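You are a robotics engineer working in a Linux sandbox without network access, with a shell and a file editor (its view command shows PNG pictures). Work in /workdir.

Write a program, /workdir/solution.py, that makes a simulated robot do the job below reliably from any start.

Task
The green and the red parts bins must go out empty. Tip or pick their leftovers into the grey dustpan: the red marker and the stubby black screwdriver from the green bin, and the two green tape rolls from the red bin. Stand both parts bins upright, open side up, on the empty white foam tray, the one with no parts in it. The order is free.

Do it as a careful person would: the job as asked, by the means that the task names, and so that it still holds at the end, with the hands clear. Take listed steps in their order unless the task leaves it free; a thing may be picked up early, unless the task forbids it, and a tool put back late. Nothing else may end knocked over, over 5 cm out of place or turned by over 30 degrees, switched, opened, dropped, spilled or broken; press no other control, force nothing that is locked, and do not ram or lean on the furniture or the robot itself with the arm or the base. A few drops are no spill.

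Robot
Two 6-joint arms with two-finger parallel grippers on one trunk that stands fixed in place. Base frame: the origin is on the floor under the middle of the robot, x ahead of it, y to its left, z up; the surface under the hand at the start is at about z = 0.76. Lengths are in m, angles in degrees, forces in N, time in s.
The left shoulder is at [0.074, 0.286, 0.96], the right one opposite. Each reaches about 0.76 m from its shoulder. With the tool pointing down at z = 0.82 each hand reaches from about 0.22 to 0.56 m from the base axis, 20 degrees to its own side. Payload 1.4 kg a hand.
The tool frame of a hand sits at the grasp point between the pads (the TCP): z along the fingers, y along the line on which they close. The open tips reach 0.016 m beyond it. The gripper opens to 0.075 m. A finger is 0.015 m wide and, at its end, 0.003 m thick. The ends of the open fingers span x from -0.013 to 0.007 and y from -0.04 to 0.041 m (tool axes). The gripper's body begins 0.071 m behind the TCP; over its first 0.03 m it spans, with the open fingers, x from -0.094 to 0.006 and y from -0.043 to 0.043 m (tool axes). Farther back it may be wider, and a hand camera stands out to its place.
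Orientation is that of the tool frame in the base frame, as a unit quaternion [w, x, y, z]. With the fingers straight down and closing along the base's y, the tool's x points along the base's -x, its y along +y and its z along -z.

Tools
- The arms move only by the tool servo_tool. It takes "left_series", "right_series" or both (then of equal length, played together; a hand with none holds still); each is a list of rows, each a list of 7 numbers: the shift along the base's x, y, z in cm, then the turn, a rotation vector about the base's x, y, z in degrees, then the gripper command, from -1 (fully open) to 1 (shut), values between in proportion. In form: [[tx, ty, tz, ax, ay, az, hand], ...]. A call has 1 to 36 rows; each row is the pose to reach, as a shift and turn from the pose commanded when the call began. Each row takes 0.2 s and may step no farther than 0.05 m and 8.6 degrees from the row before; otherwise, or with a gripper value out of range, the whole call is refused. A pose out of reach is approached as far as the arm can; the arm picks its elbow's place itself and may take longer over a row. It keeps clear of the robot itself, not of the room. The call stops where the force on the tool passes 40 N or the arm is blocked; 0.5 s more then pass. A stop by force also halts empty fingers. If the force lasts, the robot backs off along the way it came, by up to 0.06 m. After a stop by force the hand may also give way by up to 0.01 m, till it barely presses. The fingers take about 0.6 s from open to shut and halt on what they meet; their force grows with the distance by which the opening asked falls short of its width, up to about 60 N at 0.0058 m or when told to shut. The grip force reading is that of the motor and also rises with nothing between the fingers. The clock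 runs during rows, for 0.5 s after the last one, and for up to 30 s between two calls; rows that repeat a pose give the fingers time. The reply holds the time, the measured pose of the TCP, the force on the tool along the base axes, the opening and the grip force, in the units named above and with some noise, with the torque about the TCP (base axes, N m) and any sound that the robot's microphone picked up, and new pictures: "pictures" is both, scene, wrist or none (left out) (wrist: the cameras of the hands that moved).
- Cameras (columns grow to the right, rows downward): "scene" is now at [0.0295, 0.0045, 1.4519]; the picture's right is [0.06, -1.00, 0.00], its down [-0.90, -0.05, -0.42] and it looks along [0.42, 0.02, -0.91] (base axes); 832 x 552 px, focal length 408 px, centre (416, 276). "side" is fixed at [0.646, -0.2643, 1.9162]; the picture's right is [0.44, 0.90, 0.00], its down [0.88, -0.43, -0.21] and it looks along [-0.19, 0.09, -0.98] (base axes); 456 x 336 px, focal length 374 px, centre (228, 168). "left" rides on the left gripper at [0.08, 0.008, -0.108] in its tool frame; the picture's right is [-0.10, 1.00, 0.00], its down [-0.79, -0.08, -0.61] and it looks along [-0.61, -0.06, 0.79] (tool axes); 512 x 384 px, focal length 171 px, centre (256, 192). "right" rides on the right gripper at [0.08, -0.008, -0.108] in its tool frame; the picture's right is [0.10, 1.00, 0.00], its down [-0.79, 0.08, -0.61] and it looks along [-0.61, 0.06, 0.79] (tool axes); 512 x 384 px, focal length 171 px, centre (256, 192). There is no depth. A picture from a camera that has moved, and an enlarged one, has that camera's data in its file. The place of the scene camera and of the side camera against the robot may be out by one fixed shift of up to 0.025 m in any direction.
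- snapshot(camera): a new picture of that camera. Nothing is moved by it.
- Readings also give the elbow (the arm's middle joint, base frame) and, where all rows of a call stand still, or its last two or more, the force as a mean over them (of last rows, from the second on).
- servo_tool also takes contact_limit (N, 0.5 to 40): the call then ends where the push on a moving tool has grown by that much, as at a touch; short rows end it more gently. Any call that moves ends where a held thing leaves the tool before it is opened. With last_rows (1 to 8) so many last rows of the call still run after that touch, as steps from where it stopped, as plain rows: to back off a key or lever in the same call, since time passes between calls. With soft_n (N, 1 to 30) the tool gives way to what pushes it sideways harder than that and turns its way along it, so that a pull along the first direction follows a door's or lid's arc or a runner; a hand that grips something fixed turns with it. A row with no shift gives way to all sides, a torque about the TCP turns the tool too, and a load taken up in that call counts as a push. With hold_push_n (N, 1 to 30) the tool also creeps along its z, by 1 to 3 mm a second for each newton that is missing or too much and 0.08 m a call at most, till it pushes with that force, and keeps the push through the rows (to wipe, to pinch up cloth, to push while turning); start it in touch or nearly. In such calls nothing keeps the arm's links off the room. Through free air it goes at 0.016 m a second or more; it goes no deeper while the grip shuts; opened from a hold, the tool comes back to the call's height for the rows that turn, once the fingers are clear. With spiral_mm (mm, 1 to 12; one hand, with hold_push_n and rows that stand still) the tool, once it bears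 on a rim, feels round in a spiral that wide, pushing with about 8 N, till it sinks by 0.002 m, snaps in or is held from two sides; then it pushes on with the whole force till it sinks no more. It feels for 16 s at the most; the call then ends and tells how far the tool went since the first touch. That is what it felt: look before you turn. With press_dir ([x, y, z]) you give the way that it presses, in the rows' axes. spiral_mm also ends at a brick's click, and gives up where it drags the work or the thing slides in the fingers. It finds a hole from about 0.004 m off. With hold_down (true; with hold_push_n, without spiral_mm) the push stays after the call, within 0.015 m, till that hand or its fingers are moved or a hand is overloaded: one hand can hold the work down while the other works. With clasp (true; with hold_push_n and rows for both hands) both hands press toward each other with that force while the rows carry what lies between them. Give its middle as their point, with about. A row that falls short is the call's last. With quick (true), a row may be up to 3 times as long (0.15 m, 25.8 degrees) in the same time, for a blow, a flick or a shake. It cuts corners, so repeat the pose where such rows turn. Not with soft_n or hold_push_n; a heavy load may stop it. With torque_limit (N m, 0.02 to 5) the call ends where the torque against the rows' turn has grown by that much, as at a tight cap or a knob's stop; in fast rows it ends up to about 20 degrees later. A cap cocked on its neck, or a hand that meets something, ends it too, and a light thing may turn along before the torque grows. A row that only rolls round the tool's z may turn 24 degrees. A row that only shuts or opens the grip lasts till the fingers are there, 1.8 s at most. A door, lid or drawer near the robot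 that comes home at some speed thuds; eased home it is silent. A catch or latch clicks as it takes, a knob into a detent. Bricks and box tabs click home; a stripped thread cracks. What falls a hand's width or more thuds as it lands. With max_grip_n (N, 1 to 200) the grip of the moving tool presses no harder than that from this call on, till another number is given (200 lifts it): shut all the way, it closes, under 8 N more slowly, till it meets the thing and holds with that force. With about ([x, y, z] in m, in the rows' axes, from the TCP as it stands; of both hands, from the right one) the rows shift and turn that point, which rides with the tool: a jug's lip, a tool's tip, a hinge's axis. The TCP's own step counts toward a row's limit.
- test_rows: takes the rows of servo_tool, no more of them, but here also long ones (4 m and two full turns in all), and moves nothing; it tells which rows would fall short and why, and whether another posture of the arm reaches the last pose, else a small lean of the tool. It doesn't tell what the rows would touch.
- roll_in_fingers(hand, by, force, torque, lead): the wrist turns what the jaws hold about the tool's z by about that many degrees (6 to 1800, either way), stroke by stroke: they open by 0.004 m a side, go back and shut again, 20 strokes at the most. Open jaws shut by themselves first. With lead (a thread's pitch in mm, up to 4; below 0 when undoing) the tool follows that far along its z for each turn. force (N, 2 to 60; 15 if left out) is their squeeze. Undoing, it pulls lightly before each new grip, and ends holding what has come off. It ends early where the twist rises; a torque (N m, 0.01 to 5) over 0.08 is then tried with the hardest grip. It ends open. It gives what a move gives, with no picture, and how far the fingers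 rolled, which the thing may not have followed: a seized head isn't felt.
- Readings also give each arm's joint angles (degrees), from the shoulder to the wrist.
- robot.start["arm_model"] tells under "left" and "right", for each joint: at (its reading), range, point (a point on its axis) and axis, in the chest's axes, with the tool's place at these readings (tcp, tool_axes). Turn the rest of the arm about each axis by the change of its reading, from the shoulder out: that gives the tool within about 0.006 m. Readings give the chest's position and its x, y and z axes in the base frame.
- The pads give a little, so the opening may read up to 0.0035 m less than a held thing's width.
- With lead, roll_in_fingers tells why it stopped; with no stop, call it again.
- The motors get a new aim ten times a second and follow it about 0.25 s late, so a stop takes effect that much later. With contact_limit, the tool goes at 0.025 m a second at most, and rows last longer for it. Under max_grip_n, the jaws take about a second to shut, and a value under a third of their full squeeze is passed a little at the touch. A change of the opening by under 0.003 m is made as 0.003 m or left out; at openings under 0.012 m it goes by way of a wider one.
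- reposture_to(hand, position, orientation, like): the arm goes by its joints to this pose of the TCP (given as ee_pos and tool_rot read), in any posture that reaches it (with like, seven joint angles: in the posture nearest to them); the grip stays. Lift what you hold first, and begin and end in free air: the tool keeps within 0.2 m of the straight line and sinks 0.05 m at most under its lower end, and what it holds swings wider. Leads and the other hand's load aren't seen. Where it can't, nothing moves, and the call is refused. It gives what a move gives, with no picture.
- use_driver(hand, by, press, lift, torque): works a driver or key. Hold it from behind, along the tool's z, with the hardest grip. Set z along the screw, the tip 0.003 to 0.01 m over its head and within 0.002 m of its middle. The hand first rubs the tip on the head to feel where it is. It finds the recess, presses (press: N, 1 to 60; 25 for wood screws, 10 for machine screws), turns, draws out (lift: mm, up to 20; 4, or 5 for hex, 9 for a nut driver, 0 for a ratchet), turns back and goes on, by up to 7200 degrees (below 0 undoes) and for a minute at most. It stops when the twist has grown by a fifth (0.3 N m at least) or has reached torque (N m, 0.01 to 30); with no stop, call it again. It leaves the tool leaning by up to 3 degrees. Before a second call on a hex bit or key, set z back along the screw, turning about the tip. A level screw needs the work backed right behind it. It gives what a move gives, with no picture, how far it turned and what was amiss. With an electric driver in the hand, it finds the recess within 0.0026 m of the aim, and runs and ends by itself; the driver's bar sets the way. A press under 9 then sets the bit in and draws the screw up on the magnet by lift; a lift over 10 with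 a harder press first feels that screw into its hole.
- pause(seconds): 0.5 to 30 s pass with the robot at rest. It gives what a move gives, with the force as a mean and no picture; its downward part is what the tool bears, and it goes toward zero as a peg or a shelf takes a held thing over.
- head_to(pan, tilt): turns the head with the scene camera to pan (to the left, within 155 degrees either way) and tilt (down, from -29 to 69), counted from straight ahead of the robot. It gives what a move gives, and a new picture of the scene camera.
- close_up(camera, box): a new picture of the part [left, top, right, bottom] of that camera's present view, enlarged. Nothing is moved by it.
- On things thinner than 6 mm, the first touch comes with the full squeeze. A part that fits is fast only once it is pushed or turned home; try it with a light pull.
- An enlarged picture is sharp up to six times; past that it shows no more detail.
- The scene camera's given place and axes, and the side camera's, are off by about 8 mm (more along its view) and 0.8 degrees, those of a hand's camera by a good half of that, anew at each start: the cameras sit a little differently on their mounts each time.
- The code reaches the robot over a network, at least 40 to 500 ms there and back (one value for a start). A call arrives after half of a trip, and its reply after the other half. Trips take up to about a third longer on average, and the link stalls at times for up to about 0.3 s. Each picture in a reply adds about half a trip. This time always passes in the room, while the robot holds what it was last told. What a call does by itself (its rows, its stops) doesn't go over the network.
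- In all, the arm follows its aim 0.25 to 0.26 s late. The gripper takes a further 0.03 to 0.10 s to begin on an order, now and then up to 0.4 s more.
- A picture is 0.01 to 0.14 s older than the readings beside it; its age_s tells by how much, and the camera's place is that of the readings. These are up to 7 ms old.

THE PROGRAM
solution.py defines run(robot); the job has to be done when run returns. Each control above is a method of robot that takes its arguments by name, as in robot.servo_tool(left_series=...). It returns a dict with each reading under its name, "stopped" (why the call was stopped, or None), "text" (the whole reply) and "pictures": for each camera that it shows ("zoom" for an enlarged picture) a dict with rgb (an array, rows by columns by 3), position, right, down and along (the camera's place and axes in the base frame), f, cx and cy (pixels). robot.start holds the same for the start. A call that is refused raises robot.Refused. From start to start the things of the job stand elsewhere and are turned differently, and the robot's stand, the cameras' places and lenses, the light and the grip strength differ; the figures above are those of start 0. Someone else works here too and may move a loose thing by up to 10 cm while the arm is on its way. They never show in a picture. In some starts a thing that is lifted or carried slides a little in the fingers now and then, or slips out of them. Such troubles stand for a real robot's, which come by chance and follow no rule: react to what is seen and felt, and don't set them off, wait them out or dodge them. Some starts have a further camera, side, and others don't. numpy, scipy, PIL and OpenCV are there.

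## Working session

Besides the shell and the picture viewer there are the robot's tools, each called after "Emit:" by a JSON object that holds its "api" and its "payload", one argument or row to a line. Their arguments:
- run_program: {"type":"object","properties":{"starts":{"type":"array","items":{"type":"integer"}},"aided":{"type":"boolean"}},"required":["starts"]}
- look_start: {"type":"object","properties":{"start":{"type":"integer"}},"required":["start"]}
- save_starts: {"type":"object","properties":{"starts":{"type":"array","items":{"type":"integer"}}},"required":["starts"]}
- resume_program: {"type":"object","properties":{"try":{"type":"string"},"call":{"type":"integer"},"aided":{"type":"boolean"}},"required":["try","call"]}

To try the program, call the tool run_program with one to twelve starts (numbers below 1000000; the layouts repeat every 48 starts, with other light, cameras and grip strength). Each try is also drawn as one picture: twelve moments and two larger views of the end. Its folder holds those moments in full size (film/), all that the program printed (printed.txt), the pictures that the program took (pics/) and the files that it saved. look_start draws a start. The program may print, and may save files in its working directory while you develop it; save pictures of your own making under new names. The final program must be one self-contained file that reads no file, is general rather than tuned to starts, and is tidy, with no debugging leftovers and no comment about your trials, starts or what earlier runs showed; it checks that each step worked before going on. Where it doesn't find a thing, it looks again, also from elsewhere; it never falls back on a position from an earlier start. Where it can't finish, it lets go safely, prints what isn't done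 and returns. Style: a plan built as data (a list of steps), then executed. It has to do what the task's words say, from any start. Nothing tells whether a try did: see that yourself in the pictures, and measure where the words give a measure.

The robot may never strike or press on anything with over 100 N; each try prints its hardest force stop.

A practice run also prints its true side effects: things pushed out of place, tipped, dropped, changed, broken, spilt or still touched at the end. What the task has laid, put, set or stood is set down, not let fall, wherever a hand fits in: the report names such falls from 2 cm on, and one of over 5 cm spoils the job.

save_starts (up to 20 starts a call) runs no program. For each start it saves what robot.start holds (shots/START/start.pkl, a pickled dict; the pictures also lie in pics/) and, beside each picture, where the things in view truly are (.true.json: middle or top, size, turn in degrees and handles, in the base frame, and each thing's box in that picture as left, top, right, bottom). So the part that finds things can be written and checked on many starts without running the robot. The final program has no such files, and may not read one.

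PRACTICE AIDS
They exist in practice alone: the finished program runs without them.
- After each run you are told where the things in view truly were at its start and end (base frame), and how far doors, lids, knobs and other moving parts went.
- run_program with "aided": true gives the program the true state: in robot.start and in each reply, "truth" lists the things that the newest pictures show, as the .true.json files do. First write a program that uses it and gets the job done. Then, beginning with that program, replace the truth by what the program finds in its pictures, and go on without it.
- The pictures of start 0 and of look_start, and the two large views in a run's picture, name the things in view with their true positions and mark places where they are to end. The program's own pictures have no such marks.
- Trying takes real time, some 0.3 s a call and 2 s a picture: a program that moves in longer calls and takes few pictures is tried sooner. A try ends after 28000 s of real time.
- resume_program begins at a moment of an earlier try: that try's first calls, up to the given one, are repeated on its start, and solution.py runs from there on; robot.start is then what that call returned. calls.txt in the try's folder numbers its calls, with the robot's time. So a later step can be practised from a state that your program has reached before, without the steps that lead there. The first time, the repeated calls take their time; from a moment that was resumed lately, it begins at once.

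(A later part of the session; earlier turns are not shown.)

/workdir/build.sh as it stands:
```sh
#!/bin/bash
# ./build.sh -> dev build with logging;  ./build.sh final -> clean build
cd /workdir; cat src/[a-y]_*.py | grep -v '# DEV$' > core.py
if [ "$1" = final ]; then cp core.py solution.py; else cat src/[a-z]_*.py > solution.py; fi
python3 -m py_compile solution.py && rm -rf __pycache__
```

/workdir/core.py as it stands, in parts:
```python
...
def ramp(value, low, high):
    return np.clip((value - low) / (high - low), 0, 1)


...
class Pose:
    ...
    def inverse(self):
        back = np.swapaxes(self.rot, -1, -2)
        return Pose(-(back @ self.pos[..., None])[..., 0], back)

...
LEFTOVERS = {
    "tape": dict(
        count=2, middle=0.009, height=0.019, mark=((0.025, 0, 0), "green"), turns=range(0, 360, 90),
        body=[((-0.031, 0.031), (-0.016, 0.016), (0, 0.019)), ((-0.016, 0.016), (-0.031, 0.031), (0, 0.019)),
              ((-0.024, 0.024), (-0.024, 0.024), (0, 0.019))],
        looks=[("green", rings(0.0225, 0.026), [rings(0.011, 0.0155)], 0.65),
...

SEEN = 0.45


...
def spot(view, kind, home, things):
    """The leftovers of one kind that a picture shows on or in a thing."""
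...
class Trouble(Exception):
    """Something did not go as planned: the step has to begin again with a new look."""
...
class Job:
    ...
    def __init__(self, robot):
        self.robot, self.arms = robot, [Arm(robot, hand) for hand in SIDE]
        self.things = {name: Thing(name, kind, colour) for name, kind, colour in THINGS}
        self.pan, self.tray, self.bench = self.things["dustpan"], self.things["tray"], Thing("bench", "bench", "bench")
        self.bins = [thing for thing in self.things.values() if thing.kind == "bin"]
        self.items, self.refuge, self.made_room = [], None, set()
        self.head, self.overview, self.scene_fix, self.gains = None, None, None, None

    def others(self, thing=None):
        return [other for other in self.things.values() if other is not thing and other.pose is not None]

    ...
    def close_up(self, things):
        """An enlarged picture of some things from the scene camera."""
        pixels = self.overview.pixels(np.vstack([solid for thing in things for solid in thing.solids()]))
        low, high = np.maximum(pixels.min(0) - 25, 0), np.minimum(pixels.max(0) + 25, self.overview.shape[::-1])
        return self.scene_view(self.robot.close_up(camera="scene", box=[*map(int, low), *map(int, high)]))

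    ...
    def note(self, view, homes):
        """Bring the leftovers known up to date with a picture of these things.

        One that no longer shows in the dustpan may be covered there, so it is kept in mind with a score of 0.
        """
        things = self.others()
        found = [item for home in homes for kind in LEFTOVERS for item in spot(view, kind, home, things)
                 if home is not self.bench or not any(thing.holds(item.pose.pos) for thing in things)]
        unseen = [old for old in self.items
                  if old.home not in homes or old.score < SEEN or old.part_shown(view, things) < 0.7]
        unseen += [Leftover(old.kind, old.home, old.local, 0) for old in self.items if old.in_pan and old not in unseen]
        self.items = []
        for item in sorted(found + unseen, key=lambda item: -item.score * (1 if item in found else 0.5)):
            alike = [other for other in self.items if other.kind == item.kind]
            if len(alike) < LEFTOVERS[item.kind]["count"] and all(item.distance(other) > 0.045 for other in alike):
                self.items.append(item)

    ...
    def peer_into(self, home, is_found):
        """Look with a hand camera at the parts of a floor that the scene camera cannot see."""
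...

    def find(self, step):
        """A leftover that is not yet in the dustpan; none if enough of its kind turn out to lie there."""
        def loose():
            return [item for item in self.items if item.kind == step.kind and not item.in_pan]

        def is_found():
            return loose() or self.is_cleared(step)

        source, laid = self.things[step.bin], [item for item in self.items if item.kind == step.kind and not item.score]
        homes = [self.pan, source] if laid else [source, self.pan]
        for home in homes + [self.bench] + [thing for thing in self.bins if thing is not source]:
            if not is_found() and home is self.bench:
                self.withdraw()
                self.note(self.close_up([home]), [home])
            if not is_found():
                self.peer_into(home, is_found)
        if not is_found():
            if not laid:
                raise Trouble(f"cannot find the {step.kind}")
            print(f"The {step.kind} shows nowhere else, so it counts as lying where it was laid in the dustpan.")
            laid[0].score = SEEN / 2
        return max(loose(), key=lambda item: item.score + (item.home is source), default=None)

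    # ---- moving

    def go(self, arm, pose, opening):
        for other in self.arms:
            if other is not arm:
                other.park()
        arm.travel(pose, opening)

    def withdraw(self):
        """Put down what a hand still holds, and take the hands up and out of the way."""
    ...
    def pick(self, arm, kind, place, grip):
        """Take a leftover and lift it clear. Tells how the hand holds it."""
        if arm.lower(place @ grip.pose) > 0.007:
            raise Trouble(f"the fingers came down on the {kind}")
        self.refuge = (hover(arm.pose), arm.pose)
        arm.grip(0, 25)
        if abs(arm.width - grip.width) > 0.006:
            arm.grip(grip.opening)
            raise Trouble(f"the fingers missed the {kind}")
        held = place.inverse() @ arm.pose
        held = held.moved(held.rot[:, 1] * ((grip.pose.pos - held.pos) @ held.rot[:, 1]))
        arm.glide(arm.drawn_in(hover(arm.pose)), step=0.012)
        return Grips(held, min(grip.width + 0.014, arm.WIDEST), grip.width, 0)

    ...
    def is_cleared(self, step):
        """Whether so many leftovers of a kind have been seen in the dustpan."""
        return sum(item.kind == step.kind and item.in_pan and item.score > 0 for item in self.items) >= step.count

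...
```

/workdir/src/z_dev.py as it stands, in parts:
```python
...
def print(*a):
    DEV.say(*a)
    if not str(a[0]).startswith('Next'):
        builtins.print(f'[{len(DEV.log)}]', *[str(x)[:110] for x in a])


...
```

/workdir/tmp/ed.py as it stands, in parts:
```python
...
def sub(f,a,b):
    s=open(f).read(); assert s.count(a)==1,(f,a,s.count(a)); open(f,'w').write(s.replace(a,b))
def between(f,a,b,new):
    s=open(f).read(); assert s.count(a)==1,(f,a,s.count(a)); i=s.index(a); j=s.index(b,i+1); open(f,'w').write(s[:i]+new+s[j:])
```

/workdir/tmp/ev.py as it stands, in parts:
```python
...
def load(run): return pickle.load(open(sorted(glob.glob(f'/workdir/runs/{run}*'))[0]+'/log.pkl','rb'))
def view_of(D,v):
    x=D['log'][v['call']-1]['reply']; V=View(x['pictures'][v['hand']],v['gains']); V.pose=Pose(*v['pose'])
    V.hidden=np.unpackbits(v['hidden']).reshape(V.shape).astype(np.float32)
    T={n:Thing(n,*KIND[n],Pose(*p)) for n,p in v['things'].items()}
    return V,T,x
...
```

```bash
cd /workdir; awk '/the marker into/{f=1} f' runs/023_start102/dev.txt | cut -c1-250 | grep -v 'settle' | head -90
```

```text
Next: the marker into the dustpan
  [108] look tra 0.00/16 red 1.00/33 gre 0.95/105 dus 0.98/53 d [-4.4  4.4 -0.1] [ 1.3 -0.6 -0.2]
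  [108]   gre/ma -0.025,-0.002,180 s0.75 | old:gre/sc 0.064,0.002,82 s0.75 |
   pick marker 1.1 0.046 0
   lower None [-0.0011 -0.0006 -0.0012] [1.8, -1.8, 0.8]
  [111] look gre 0.59/52 d [-0.   0.8  2.9] [-0.2 -1.2  0.5]
   close [] 0.0
   lower None [ 0.0003 -0.0014  0.0034] [-0.5, -1.6, 1.3]
   width 0.0158
   drop marker 2.8 [ 0.06  -0.065  0.003] 0.0
  [118] look gre 0.99/53 dus 0.92/89 d [-8.1 -3.9  0.4] [-1.6  0.   0.4]
  [120] look gre 1.00/62 dus 0.85/110 d [-0.6 -0.4  0.7] [ 0.  -0.1  0.1]
   lower None [ 0.0024  0.0027 -0.0008] [0.8, -0.1, 1.4]
  [128] survey tra 0.98/55 red 0.75/73 gre 0.96/80 dus 1.00/90 | tra 0.557,-0.378,0 red 0.526,-0.460,174 gre 0.505,-0.078,-180 dus 0.475,0.348,0 edge 0.368
  [129]   dus/ta 0.074,0.068,0 s0.92 | dus/ta 0.026,0.027,0 s0.87 | dus/ma 0.060,-0.059,-2 s0.79 | gre/sc 0.064,0.001,82 s0.78 |
Next: the screwdriver into the dustpan
   carry green bin 0.1 right [0.    0.073 0.095] 0.03 [ 0.11 -0.    0.  ] -165 tilt 25
  [131] look tra 0.99/59 red 1.00/33 gre 0.96/94 dus 1.00/64 d [-5.2 20.  14.9] [ 0.5 -2.   0.5]
  [134] look tra 0.97/54 red 1.00/33 gre 0.96/100 dus 1.00/51 d [-0.  -1.7 -1.1] [-0.  -0.2 -0. ]
   lower None [0.0023 0.0004 0.0014] [0.7, 0.3, 2.2]
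   recheck green bin 0.94 0.006 1
   width 0.0029
  [140] watch tra 0.00/28 red 0.00/7 gre 0.77/163 d [ 6.  -3.8  0. ] [-0.   0.  -0.4]
  [145] watch tra 0.00/13 red 0.00/30 gre 0.79/120 d [ 1.3 -0.4  0. ] [ 0.  -0.   0.4]
   lower None [-0.0005  0.0011  0.0004] [3.5, 0.7, 2.9]
  [150] survey tra 0.99/72 red 0.75/73 gre 0.97/78 dus 0.96/92 | tra 0.557,-0.378,0 red 0.526,-0.460,175 gre 0.474,0.002,-165 dus 0.476,0.349,0 edge 0.368
  [151]   dus/ta 0.074,0.068,0 s0.92 | dus/ta 0.026,0.027,0 s0.87 | dus/ma 0.060,-0.059,-2 s0.79 | gre/sc 0.066,0.010,84 s0.73 |
Next: the screwdriver into the dustpan
  [153] look gre 0.91/150 d [8.3 3.9 2.8] [ 1.5  0.5 -1.2]
  [153]   gre/sc 0.065,0.007,96 s0.58 |
   pick screwdriver 1.4 0.05 0
  [155] look tra 0.00/1 gre 0.92/141 d [0.1 0.3 0. ] [-0.2 -0.1  0.1]
  [155]   gre/sc 0.066,0.007,92 s0.65 |
   pick screwdriver 1.2 0.05 0
   lower None [-0.0004 -0.0002  0.0025] [-0.5, -0.8, 1.6]
  [158] look gre 0.93/141 d [-2.   1.4  1.2] [-0.2 -0.5  0.1]
   close [] 0.0
   lower None [ 0.0004 -0.0005  0.0001] [-0.2, -0.1, 1.7]
   width 0.0338
   drop screwdriver 46.7 [ 0.06  -0.05   0.003] -59.999999999999986
  [164] look gre 0.78/51 dus 0.86/96 d [ -1.4 -12.5  -2.7] [-1.1 -0.1  0.2]
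  [166] look gre 0.95/47 dus 0.82/93 d [-0.1 -0.7  1.5] [-0.5  0.4 -0.2]
   lower None [0.0003 0.001  0.0134] [1.3, -0.5, 5.4]
   lower None [ 0.0012 -0.0016  0.0123] [-11.5, -1.0, 9.5]
   eased [ 0.001  -0.0018  0.0146] [3.4, -0.2, 1.3]
  [178] survey tra 0.99/72 red 0.75/73 gre 0.97/78 dus 0.96/92 | tra 0.557,-0.378,0 red 0.526,-0.460,175 gre 0.474,0.002,-165 dus 0.476,0.349,0 edge 0.368
  [179]   dus/ta 0.074,0.068,0 s0.93 | dus/ta 0.026,0.027,0 s0.87 | dus/ma 0.060,-0.062,-2 s0.84 | dus/sc 0.048,-0.010,64 s0.58 | Xdus/sc 0.042,0.112,-9 s0.45 |
Next: the green bin onto the tray
   carry green bin 0.8 right [ 0.    -0.073  0.103] 0.03 [0.   0.09 0.02] 180 tilt 35
  [182] look tra 0.00/16 gre 0.96/102 dus 0.97/129 d [-7.6  2.3  0.8] [1.6 1.3 0.7]
  [184] look tra 0.00/10 gre 0.97/89 dus 0.97/133 d [-0.3  1.2  0.8] [-0.   0.1  0.2]
   lower None [ 0.0002 -0.0007  0.0017] [0.7, 1.6, 2.3]
   recheck green bin 0.0 0.006 2
   width 0.0029
  [194] hold 0.97/96 d [ 4.2 -0.   0.7] [ 0.7  1.7 -0.4] w 0.0029
  [195] watch tra 0.98/46 red 0.65/125 gre 0.00/13 d [ 1.4 -0.8  0.4] [ 0.2  0.1 -0.4]
  [197] hold 0.71/95 d [ 1.  -0.1 -1.8] [ 0.9  1.8 -0.5] w 0.0029
  [198] watch tra 0.97/101 gre 0.98/51 d [ 6.1  0.5 -1.6] [-1.8 -0.6 -0.8]
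  [203] hold 0.69/95 d [ 2.6 -0.  -0.4] [ 0.8  1.3 -0.5] w 0.0029
  [204] watch tra 0.98/117 red 0.00/2 gre 0.94/58 d [-0.3 -1.8 -0.5] [-0.5 -0.2  0.1]
   lower None [-0.0003 -0.0006 -0.0008] [0.2, -0.3, 1.4]
  [207] !! ["right hand out of reach, approached as far as the arm can: row 1 (row 1: the arm can't take that pose from this posture; short by 0.0 m and 4.0 degrees)"] None
  [211] survey tra 1.00/58 red 0.78/56 gre 0.81/67 dus 1.00/90 | tra 0.557,-0.377,0 red 0.523,-0.454,178 gre 0.553,-0.285,179 dus 0.476,0.348,0 edge 0.368
  [212]   dus/ta 0.074,0.068,0 s0.93 | dus/ta 0.026,0.027,0 s0.88 | dus/ma 0.060,-0.062,-2 s0.81 | dus/sc 0.050,-0.051,-47 s0.71 |
All done.
```

```bash
cd /workdir; cat tmp/cl.py | head -40; python3 tmp/cl.py 023_start103:188 023_start103:195 023_start102:212
```

```text
from ev import *
import re
ims=[]
for a in sys.argv[1:]:
    run,what=a.split(':'); D=load(run); L=open(glob.glob(f'/workdir/runs/{run}')[0]+'/dev.txt').read().split('\n')
    if what.isdigit(): call=int(what)
    else:
        k=[i for i,l in enumerate(L) if l.startswith('   pick '+what)][-1]; k=[i for i in range(k,len(L)) if L[i].startswith('   close')][0]; call=int(re.search(r'\[(\d+)\]',L[k-1]).group(1))
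    v=[v for v in D['views'] if v['call']==call][0]; V,T,x=view_of(D,v); im=draw(V,list(T.values()))
    if v['hand'] in('zoom','scene'): im=cv2.resize(im,(512,340)); im=np.vstack([im,np.zeros((44,512,3),'uint8')])
    cv2.putText(im,f'{run} {call}',(5,376),0,.6,(255,255,255),2); ims.append(im)
save(grid(ims,3))
```

View /workdir/tmp/a.png

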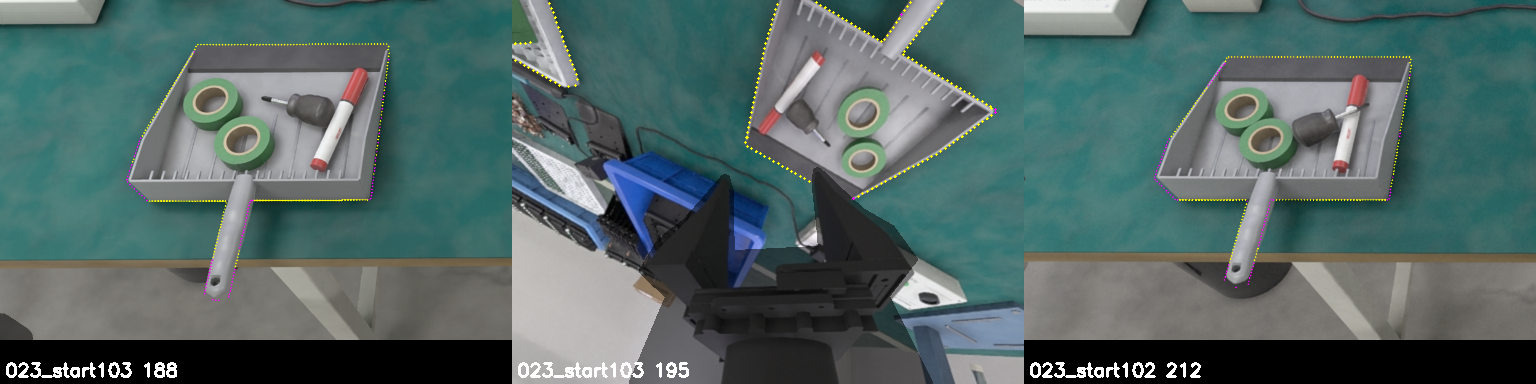

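```bash
cd /workdir; cat tmp/ev.py; cat tmp/ed.py; ls runs/023_start103; head -c 600 runs/023_start103/printed.txt
```

```text
from dev import *
NAMES={'insulating tape':'tape','marker pen':'marker','stubby screwdriver':'screwdriver'}
KEY={'red bin':'red','green bin':'green','dustpan':'pan','tray':'tray'}
KIND={'red bin':('bin','red'),'green bin':('bin','green'),'dustpan':('pan','grey'),'tray':('tray','white')}
def load(run): return pickle.load(open(sorted(glob.glob(f'/workdir/runs/{run}*'))[0]+'/log.pkl','rb'))
def view_of(D,v):
    x=D['log'][v['call']-1]['reply']; V=View(x['pictures'][v['hand']],v['gains']); V.pose=Pose(*v['pose'])
    V.hidden=np.unpackbits(v['hidden']).reshape(V.shape).astype(np.float32)
    T={n:Thing(n,*KIND[n],Pose(*p)) for n,p in v['things'].items()}
    return V,T,x
def show(D,calls,n=3,s=1):
    ims=[]
    for v in D['views']:
        if v['call'] in calls:
            V,T,x=view_of(D,v); im=draw(V,list(T.values()),s)
            if v['hand']=='scene': im=cv2.resize(im[130*s:400*s,200*s:760*s],(512*s,247*s)); im=np.vstack([im,np.zeros((137*s,512*s,3),'uint8')])
            if v['hand']=='zoom': im=cv2.resize(im,(512*s,384*s))
            cv2.putText(im,str(v['call']),(5,im.shape[0]-8),0,.7,(255,255,255),2); ims.append(im)
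    save(grid(ims,n))
def errs(D):
    T0={}
    for v in D['views']:
        x=D['log'][v['call']-1]['reply']; TT=truth_things(x.get('truth',[])); T0.update(TT)
        ref='tray' if v['hand'] in('right','zoom') else 'dustpan'
        if KEY[ref] not in T0: continue
        s=''
        tl={t['name']:t.get('tilt') for t in x.get('truth',[])}
        for n,p in v['things'].items():
            if n==ref or KEY[n] not in TT: continue
            P_=Pose(*p); c=P_.put([0,0,.0625]) if 'bin' in n else P_.pos; tc=TT[KEY[n]].pose.pos+([0,0,.0625] if 'bin' in n else 0)
            e=Pose(*v['things'][ref]).local(c)-T0[KEY[ref]].pose.local(tc)
            s+=f' {n[:3]} {np.round(e*1000)} {wrap(P_.yaw-TT[KEY[n]].pose.yaw):.0f}° t{P_.tilt:.0f}/{tl.get({"red bin":"red reject bin","green bin":"green parts bin"}.get(n))}'
        print(v['call'],v['hand'],s)
if __name__=='__main__':
    D=load(sys.argv[1])
    if len(sys.argv)>2: show(D,list(map(int,sys.argv[2:])))
    else: errs(D)
K='/workdir/src/c_kin.py'; J='/workdir/src/e_job.py'; B='/workdir/src/b_view.py'; A='/workdir/src/a_geom.py'; P='/workdir/src/d_plan.py'; Z='/workdir/src/z_dev.py'
def sub(f,a,b):
    s=open(f).read(); assert s.count(a)==1,(f,a,s.count(a)); open(f,'w').write(s.replace(a,b))
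def between(f,a,b,new):
    s=open(f).read(); assert s.count(a)==1,(f,a,s.count(a)); i=s.index(a); j=s.index(b,i+1); open(f,'w').write(s[:i]+new+s[j:])
calls.txt
dev.txt
film
film.png
log.pkl
pics
printed.txt
solution.py
[233] Not done: the screwdriver into the dustpan
[233] END pics 81 cpu 55
```

```bash
cd /workdir/tmp; cat > bk.py <<'EOF'
from ev import *
import core, sys
from multiprocessing import Pool
core.SEEN=-1
TH=[(.42,.3),(.46,.33),(.5,.36),(.55,.4)]
def black(V,th):
    hue,sat,value=cv2.split(cv2.cvtColor(V.rgb,cv2.COLOR_RGB2HSV)); value=value/np.percentile(value,99); chroma=sat*value/(value+.02)
    V.colour['black']=(1-ramp(chroma,.22,.38))*ramp(value,*th)
def one(run):
    try: D=pickle.load(open(run+'/log.pkl','rb'))
    except Exception: return None
    zs=[v for v in D['views'] if v['tag']=='note' and v['hand']=='zoom' and 'dustpan' in v['homes']]
    grab=[i for i,l in enumerate(D['log']) if l['name']=='servo_tool' and l['kw'].get('max_grip_n')==25 and abs(l['reply']['left_width']-.034)<.004]
    if not grab: return None
    before=[v for v in zs if v['call']<=grab[0]]
    out=[]
    for v,home in ((before[-1],'dustpan'),(zs[-1],'dustpan'),(before[-1],'green bin'),(before[0],'red bin')):
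        V,T,x=view_of(D,v); row=[]
        for th in TH:
            black(V,th); f=core.spot(V,'screwdriver',T[home],list(T.values())); row.append(max([i.score for i in f],default=0))
        out.append(row)
    return run,out
if __name__=='__main__':
    runs=sorted(glob.glob('/workdir/runs/02[0-3]_*'))
    with Pool(4) as p: R=[r for r in p.map(one,runs) if r]
    A=np.array([r[1] for r in R])
    for k,n in enumerate(['pan false','pan true','green true','red false']):
        print(n); print(np.round(np.percentile(A[:,k],[0,5,25,50,75,95,100],axis=0).T,2))
EOF
nproc; time python3 bk.py
```

```text
2
pan false
[[0.   0.   0.   0.   0.   0.25 0.45]
 [0.   0.   0.   0.   0.   0.52 0.57]
 [0.   0.   0.   0.46 0.55 0.62 0.65]
 [0.   0.   0.52 0.6  0.64 0.72 0.75]]
pan true
[[0.42 0.48 0.51 0.56 0.63 0.68 0.71]
 [0.43 0.48 0.56 0.61 0.65 0.72 0.78]
 [0.47 0.49 0.58 0.62 0.66 0.76 0.82]
 [0.49 0.51 0.56 0.61 0.68 0.78 0.83]]
green true
[[0.7  0.73 0.76 0.81 0.85 0.87 0.9 ]
 [0.7  0.73 0.78 0.82 0.86 0.89 0.91]
 [0.7  0.73 0.79 0.84 0.86 0.89 0.91]
 [0.7  0.73 0.79 0.84 0.86 0.9  0.91]]
red false
[[0. 0. 0. 0. 0. 0. 0.]
 [0. 0. 0. 0. 0. 0. 0.]
 [0. 0. 0. 0. 0. 0. 0.]
 [0. 0. 0. 0. 0. 0. 0.]]
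real	1m8.544s
user	1m57.703s
sys	0m5.079s
```

```bash
cd /workdir; for k in tape marker screwdriver; do echo $k; grep -h "drop $k" runs/02[23]_*/dev.txt | awk '{print $3}' | sort -n | tr '\n' ' '; echo; done; for r in runs/02[23]_*; do echo $(basename $r) $(grep -h "drop" $r/dev.txt | sed 's/   drop //; s/0.003\]/]/; s/screwdriver/sc/; s/marker/ma/; s/tape/ta/; s/9999999[0-9]*//; s/0000000[0-9]*//' | tr -s ' ' | tr '\n' '|'); done; cat tmp/dp.py
```

```text
tape
1.4 1.4 1.4 1.4 1.4 1.4 1.4 1.4 1.4 1.4 1.4 1.4 1.4 1.4 1.5 1.5 1.6 1.6 1.6 1.6 1.7 1.9 1.9 2.0 2.0 2.0 2.1 2.1 2.2 2.2 2.4 2.6 2.6 2.7 2.8 2.8 2.9 2.9 3.1 3.4 3.5 3.9 4.1 4.3 
marker
1.8 2.0 2.0 2.1 2.1 2.1 2.1 2.1 2.1 2.2 2.2 2.2 2.2 2.3 2.3 2.3 2.3 2.3 2.6 2.7 2.8 2.8 
screwdriver
0.4 0.8 0.9 1.0 1.0 1.8 2.2 2.5 2.5 2.7 2.8 2.9 3.1 3.9 4.0 4.0 4.2 4.5 5.6 6.1 30.7 46.7 
022_start66 ta 1.9 [0.07 0.07 ] -90.|ta 4.1 [0.015 0.025 ] 180.0|ma 2.1 [ 0.055 -0.08 ] -15.|sc 4.2 [ 0.08 -0.045 ] -30.|
022_start70 ta 1.4 [0.08 0.075 ] 89.|ta 2.9 [0.02 0.025 ] 180.0|ma 2.3 [ 0.055 -0.075 ] -15.|sc 6.1 [ 0.075 -0.015 ] 75.0|
022_start73 ta 1.5 [0.08 0.07 ] -90.|ta 2.7 [0.02 0.03 ] 180.0|ma 2.1 [ 0.055 -0.08 ] -15.|sc 3.1 [ 0.08 -0.03 ] 0.0|
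022_start74 ta 1.4 [0.08 0.075 ] 89.|ta 2.0 [0.015 0.035 ] 0.0|ma 2.2 [ 0.055 -0.075 ] -15.|sc 2.5 [ 0.07 -0.025 ] 0.0|
022_start75 ta 1.4 [0.08 0.075 ] 89.|ta 2.1 [0.015 0.035 ] 89.|ma 2.7 [ 0.06 -0.07 ] 0.0|sc 1.8 [ 0.045 -0.03 ] 0.0|
022_start76 ta 1.4 [0.08 0.075 ] 89.|ta 2.2 [0.015 0.035 ] 0.0|ma 2.1 [ 0.055 -0.08 ] -15.|sc 2.7 [ 0.07 -0.035 ] -15.|
022_start77 ta 1.4 [0.08 0.075 ] 89.|ta 2.0 [0.015 0.035 ] 0.0|ma 2.0 [ 0.055 -0.08 ] 180.0|sc 0.8 [ 0.045 -0.04 ] 0.0|
022_start96 ta 1.4 [0.08 0.075 ] -90.|ta 1.7 [0.015 0.04 ] 180.0|ma 2.2 [ 0.055 -0.075 ] 180.0|sc 0.4 [ 0.045 -0.035 ] 0.0|
022_start97 ta 1.6 [0.075 0.07 ] -90.|ta 4.3 [0.015 0.03 ] 180.0|ma 2.3 [ 0.055 -0.075 ] 165.0|sc 4.5 [ 0.08 -0.015 ] 29.|
022_start98 ta 1.6 [0.08 0.07 ] -105.|ta 2.0 [0.015 0.035 ] 180.0|ma 2.1 [ 0.055 -0.08 ] -15.|sc 2.8 [ 0.065 -0.035 ] -15.|
023_start100 ta 1.4 [0.08 0.075 ] 89.|ta 2.2 [0.015 0.035 ] 0.0|ma 2.1 [ 0.055 -0.08 ] -15.|sc 2.5 [ 0.065 -0.04 ] -15.|
023_start101 ta 1.4 [0.08 0.075 ] 89.|ta 2.8 [0.02 0.025 ] 180.0|ma 2.3 [ 0.055 -0.075 ] 180.0|sc 2.2 [ 0.04 -0.04 ] 0.0|
023_start102 ta 1.9 [0.07 0.07 ] -90.|ta 3.9 [0.02 0.025 ] 180.0|ma 2.8 [ 0.06 -0.065 ] 0.0|sc 46.7 [ 0.06 -0.05 ] -59.|
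023_start103 ta 1.4 [0.08 0.075 ] 89.|ta 3.1 [0.02 0.025 ] 180.0|ma 2.2 [ 0.055 -0.075 ] -15.|sc 5.6 [ 0.075 -0.015 ] 75.0|
023_start104 ta 1.5 [0.075 0.075 ] -90.|ta 3.4 [0.02 0.025 ] 180.0|ma 1.8 [ 0.055 -0.08 ] 0.0|sc 4.0 [ 0.07 -0.025 ] 29.|
023_start105 ta 1.4 [0.08 0.075 ] 89.|ta 2.1 [0.015 0.035 ] 0.0|ma 2.3 [ 0.055 -0.075 ] 180.0|sc 1.0 [ 0.045 -0.035 ] 0.0|
023_start106 ta 1.6 [0.075 0.07 ] -90.|ta 3.5 [0.015 0.025 ] 180.0|ma 2.0 [ 0.055 -0.08 ] -15.|sc 2.9 [ 0.07 -0.045 ] -15.|
023_start107 ta 1.4 [0.08 0.075 ] -90.|ta 2.9 [0.02 0.03 ] 180.0|ma 2.6 [ 0.06 -0.07 ] 0.0|sc 0.9 [ 0.045 -0.03 ] -165.|
023_start108 ta 1.4 [0.08 0.075 ] 89.|ta 2.4 [0.02 0.03 ] 180.0|ma 2.3 [ 0.055 -0.075 ] -15.|sc 4.0 [ 0.08 -0.04 ] -30.|
023_start109 ta 1.4 [0.08 0.075 ] 89.|ta 2.6 [0.015 0.025 ] 0.0|ma 2.8 [ 0.06 -0.065 ] 0.0|sc 30.7 [ 0.08 -0.015 ] 15.|
023_start110 ta 1.4 [0.08 0.075 ] 89.|ta 2.8 [0.02 0.03 ] 180.0|ma 2.2 [ 0.055 -0.075 ] 180.0|sc 1.0 [ 0.045 -0.035 ] 0.0|
023_start99 ta 1.6 [0.075 0.075 ] 89.|ta 2.6 [0.015 0.025 ] 89.|ma 2.1 [ 0.055 -0.08 ] -15.|sc 3.9 [ 0.08 -0.045 ] -30.|
from ev import *
import core
class FA(Arm):
    def __init__(s,h): s.hand=h; s.shift=np.zeros(3); s.twist=np.zeros(3)
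arm=FA('left')
def sim(s,wishes):
    tr=json.load(open(f'/workdir/shots/{s}/pics/000_scene.true.json')); T=truth_things(tr if isinstance(tr,list) else tr['things'])
    pan=T['pan']; items=[]; out=[]
    g=T['green'].copy_at(Pose.flat(T['tray'].pose.pos[0]-.085,pan.pose.pos[1]-.27,.76,T['green'].pose.yaw))
    src=[('tape',T['red'],Pose.flat(.05,0,.004,0)),('tape',T['red'],Pose.flat(-.05,0,.004,0)),('marker',g,Pose.flat(-.02,0,.004,180)),('screwdriver',g,Pose.flat(.065,0,.004,90))]
    if len(wishes)>4: src[2:]=src[:1:-1]
    for (k,h,l),w in zip(src,wishes):
        grip,_=plan_pick(arm,Leftover(k,h,l,1),h.walls()); grip=Grips(grip.pose,min(grip.width+.014,.075),grip.width,0)
        p=plan_drop(arm,k,grip,pan,w,[pan,h],items); body=edge_points([block(*b) for b in LEFTOVERS[k]['body']])
        room=min(clearance((pan.pose@p)[None],body,walls_of(items))[0],hand_clearance('left',(pan.pose@p@grip.pose)[None],np.array([grip.opening]),walls_of(items))[0])
        wall=min(clearance((pan.pose@p)[None],body,pan.walls())[0],hand_clearance('left',(pan.pose@p@grip.pose)[None],np.array([grip.opening]),pan.walls())[0])
        items.append(Leftover(k,pan,p,1)); out.append(f'{k[:2]} {p.pos[0]:.3f},{p.pos[1]:+.3f},{p.yaw:4.0f} r{room*1000:2.0f} w{wall*1000:2.0f}')
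    print(s,' | '.join(out))
for wishes in eval(sys.argv[1]):
    print(wishes)
    for s in (0,2,7,9,15): sim(s,wishes)
```

```bash
cd /workdir/tmp; cat > e1.py <<'EOF'
from ed import *
between(J,'    def find(self, step):','    # ---- moving','''    def find(self, step):
        """A leftover that is not yet in the dustpan; none if enough of its kind turn out to lie there."""
        def alike():
            return [item for item in self.items if item.kind == step.kind]

        def loose():
            return [item for item in alike() if not item.in_pan]

        def is_found():
            return loose() or self.is_cleared(step)

        source = self.things[step.bin]
        homes = [source, self.pan] if all(item.score for item in alike()) else [self.pan, source]
        for home in homes + [self.bench] + [thing for thing in self.bins if thing is not source]:
            if not is_found() and home is self.bench:
                self.withdraw()
                self.note(self.close_up([home]), [home])
            if not is_found():
                self.peer_into(home, is_found)
        if loose():
            return max(loose(), key=lambda item: item.score + (item.home is source))
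        if len(alike()) < step.count:
            raise Trouble(f"cannot find the {step.kind}")
        if not self.is_cleared(step):
            print(f"The {step.kind} shows nowhere else, so it counts as lying where it was laid in the dustpan.")
        for item in alike():
            item.score = KNOWN
        return None

''')
sub(B,'SEEN = 0.45\n','# The least score of a leftover that is seen, and the score of one that is known to be there though it hardly shows.\nSEEN, KNOWN = 0.45, 0.2\n')
sub(J,'self.items, self.refuge, self.made_room = [], None, set()','self.items, self.refuge, self.made_room, self.lifted = [], None, set(), set()')
sub(J,'''        One that no longer shows in the dustpan may be covered there, so it is kept in mind with a score of 0.
        """
        things = self.others()
        found = [item for home in homes for kind in LEFTOVERS for item in spot(view, kind, home, things)
''','''        Only a kind that has been lifted can be in the dustpan. A leftover that no longer shows there may be covered,
        so it is kept in mind with a score of 0.
        """
        things = self.others()
        sought = [(kind, home) for home in homes for kind in LEFTOVERS if home is not self.pan or kind in self.lifted]
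        found = [item for kind, home in sought for item in spot(view, kind, home, things)
''')
sub(J,'''        held = place.inverse() @ arm.pose
''','''        self.lifted.add(kind)
        held = place.inverse() @ arm.pose
''')
EOF
python3 e1.py; cd ..; ./build.sh; awk 'length>120' core.py; cat tmp/chaos.py; cat tmp/scenes.txt; cat tmp/mk.py
```

```text
# ---- practice-only fault injection
def chaos(events):
    import types
    todo = list(events)
    def due(*key):
        for e in todo:
            if e[:len(key)] == key:
                todo.remove(e); print('CHAOS', e); return e
    _clear, _lay, _take, _lift, _watch = Job.clear, Job.lay, Job.take, Job.lift, Job.watch

    def clear(self, step):
        item = self.find(step)
        if item is not None and item.home.kind == 'bin' and plan_pick(self.picker, item, self.walls(item))[1] <= 0.7:
            e = due('push', step.kind)
            if e:
                g = globals(); old = g['leftover_grips']; oldmax = builtins.max
                def lg(hand, item, walls):
                    g['max'] = lambda *a, **k: e[2] if a[0] == (1, -1) else oldmax(*a, **k)
                    r = rakes(hand, item, walls); del g['max']; r.stroke = e[2] * e[3]; r.cost = r.cost - r.cost.min()
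                    return [r]
                g['leftover_grips'] = lg
                try:
                    place, grip = self.reach_for(self.picker, item); self.rake(self.picker, place, grip)
                finally:
                    g['leftover_grips'] = old
                return
        return _clear(self, step)

    def let_go(arm):
        arm.opening = min(arm.width + .02, .075); arm.order([np.zeros(6)] * 3); arm.grip(0)
        raise Trouble('(chaos) the held thing left the tool')

    def lay(self, arm, kind, grip, wish):
        e = due('drop', kind)
        if e:
            place = plan_drop(arm, kind, grip, self.pan, wish, self.others(), self.items)
            arm.glide(arm.pose.toward(arm.drawn_in(hover(self.pan.pose @ place @ grip.pose)), e[2])); let_go(arm)
        e = due('pan', kind)
        if e: self.pan.pose = self.pan.pose.moved([*e[2], 0], [0, 0, e[3]])
        return _lay(self, arm, kind, grip, wish)

    def take(self, arm, parts_bin, grip):
        e = due('bin', parts_bin.name)
        if e: parts_bin.pose = parts_bin.pose.moved([*e[2], 0], [0, 0, e[3]])
        e = due('late', parts_bin.name)
        if e:
            def lower(goal, **k):
                del arm.lower
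                parts_bin.pose = parts_bin.pose.moved(e[2] * parts_bin.pose.rot[:, 0])
                arm.settle(parts_bin.pose @ grip.pose.at_height(BIN_HEIGHT + 0.028))
                return arm.lower(parts_bin.pose @ grip.pose)
            arm.lower = lower
        return _take(self, arm, parts_bin, grip)

    def lift(self, arm, parts_bin, taken, above):
        e = due('fall', parts_bin.name)
        if e: arm.glide(arm.pose.moved(UP * e[2]), step=.012); let_go(arm)
        held = _lift(self, arm, parts_bin, taken, above)
        e = due('tray', parts_bin.name)
        if e: self.tray.pose = self.tray.pose.moved([*e[2], 0], [0, 0, e[3]])
        return held

    def watch(self, arm, parts_bin, taken, lifted):
        if lifted and self.tray.holds(arm.pose.pos, -.05) and due('falltray', parts_bin.name): let_go(arm)
        return _watch(self, arm, parts_bin, taken, lifted)
    Job.clear, Job.lay, Job.take, Job.lift, Job.watch = clear, lay, take, lift, watch
    PLAN[:] = [s._replace(act=clear) if s.act is _clear else s for s in PLAN]


_run2 = run


def run(robot):
    at = np.r_[robot.start['left_ee_pos'][:2], robot.start['right_ee_pos'][:2]]
    chaos(min(SCENES, key=lambda s: np.linalg.norm(at - s[0]))[1])
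    _run2(robot)
{0:[('push','marker',1,.066),('push','tape',1,.05)],
 3:[('push','screwdriver',1,.05),('push','marker',-1,.066)],
 6:[('drop','tape',.5),('drop','marker',.5)],
 8:[('drop','screwdriver',.55),('drop','tape',.35)],
 13:[('late','red bin',.06),('bin','green bin',(.03,.04),10)],
 15:[('pan','tape',(.04,-.05),0),('tray','red bin',(.03,-.06),0),('pan','marker',(-.05,.06),12)],
 16:[('fall','red bin',.04),('falltray','green bin')],
 18:[('push','screwdriver',-1,.05),('late','green bin',-.06),('drop','marker',.7)]}
import pickle,sys,subprocess
S=eval(open('/workdir/tmp/scenes.txt').read()); out=[]
for s,ev in S.items():
    d=pickle.load(open(f'/workdir/shots/{s%48}/start.pkl','rb')); out.append((list(d['left_ee_pos'][:2])+list(d['right_ee_pos'][:2]),ev))
subprocess.run('/workdir/build.sh')
open('/workdir/solution.py','a').write(open('/workdir/tmp/chaos.py').read()+'\nSCENES = '+repr(out)+'\n')
```

```bash
cd /workdir; grep -H "Trouble" runs/02*/dev.txt | grep -v "not where\|cannot find" | sed 's/runs\///; s/\/dev.txt//' | cut -c1-170; ls runs | grep -c '^02'
```

```text
020_start51:Trouble: the fingers missed the tape
020_start54:Trouble: the fingers missed the tape
020_start55:Trouble: the red bin has slid in the fingers
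020_start56:Trouble: the fingers missed the tape
020_start57:Trouble: the fingers missed the screwdriver
020_start59:Trouble: the fingers missed the tape
021_start60:Trouble: the left arm stopped: stopped in row 8 (left hand): the held thing left the tool; the commanded pose is now the measured one
021_start60:Trouble: the left arm stopped: stopped in row 6 (left hand): the held thing left the tool; the commanded pose is now the measured one
021_start70:Trouble: the hand has no room to take the screwdriver
021_start70:Trouble: the hand has no room to take the screwdriver
021_start70:Trouble: the hand has no room to take the screwdriver
021_start70:Trouble: the green bin is not empty
021_start70:Trouble: the green bin is not empty
021_start70:Trouble: the green bin is not empty
021_start70:Trouble: the green bin is not empty
021_start70:Trouble: the green bin is not empty
021_start70:Trouble: the hand has no room to take the screwdriver
021_start70:Trouble: the hand has no room to take the screwdriver
021_start70:Trouble: the hand has no room to take the screwdriver
021_start70:Trouble: the green bin is not empty
021_start70:Trouble: the green bin is not empty
021_start70:Trouble: the green bin is not empty
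021_start70:Trouble: the green bin is not empty
021_start70:Trouble: the green bin is not empty
022_start75:Trouble: the fingers missed the tape
022_start98:Trouble: the fingers missed the tape
023_start107:Trouble: the red bin has slid in the fingers
023_start107:Trouble: the left arm stopped: stopped in row 12 (left hand): the held thing left the tool; the commanded pose is now the measured one
023_start108:Trouble: the left arm stopped: stopped in row 5 (left hand): the held thing left the tool; the commanded pose is now the measured one
023_start99:Trouble: the fingers missed the tape
023_start99:Trouble: the left arm stopped: stopped in row 7 (left hand): the held thing left the tool; the commanded pose is now the measured one
46
```

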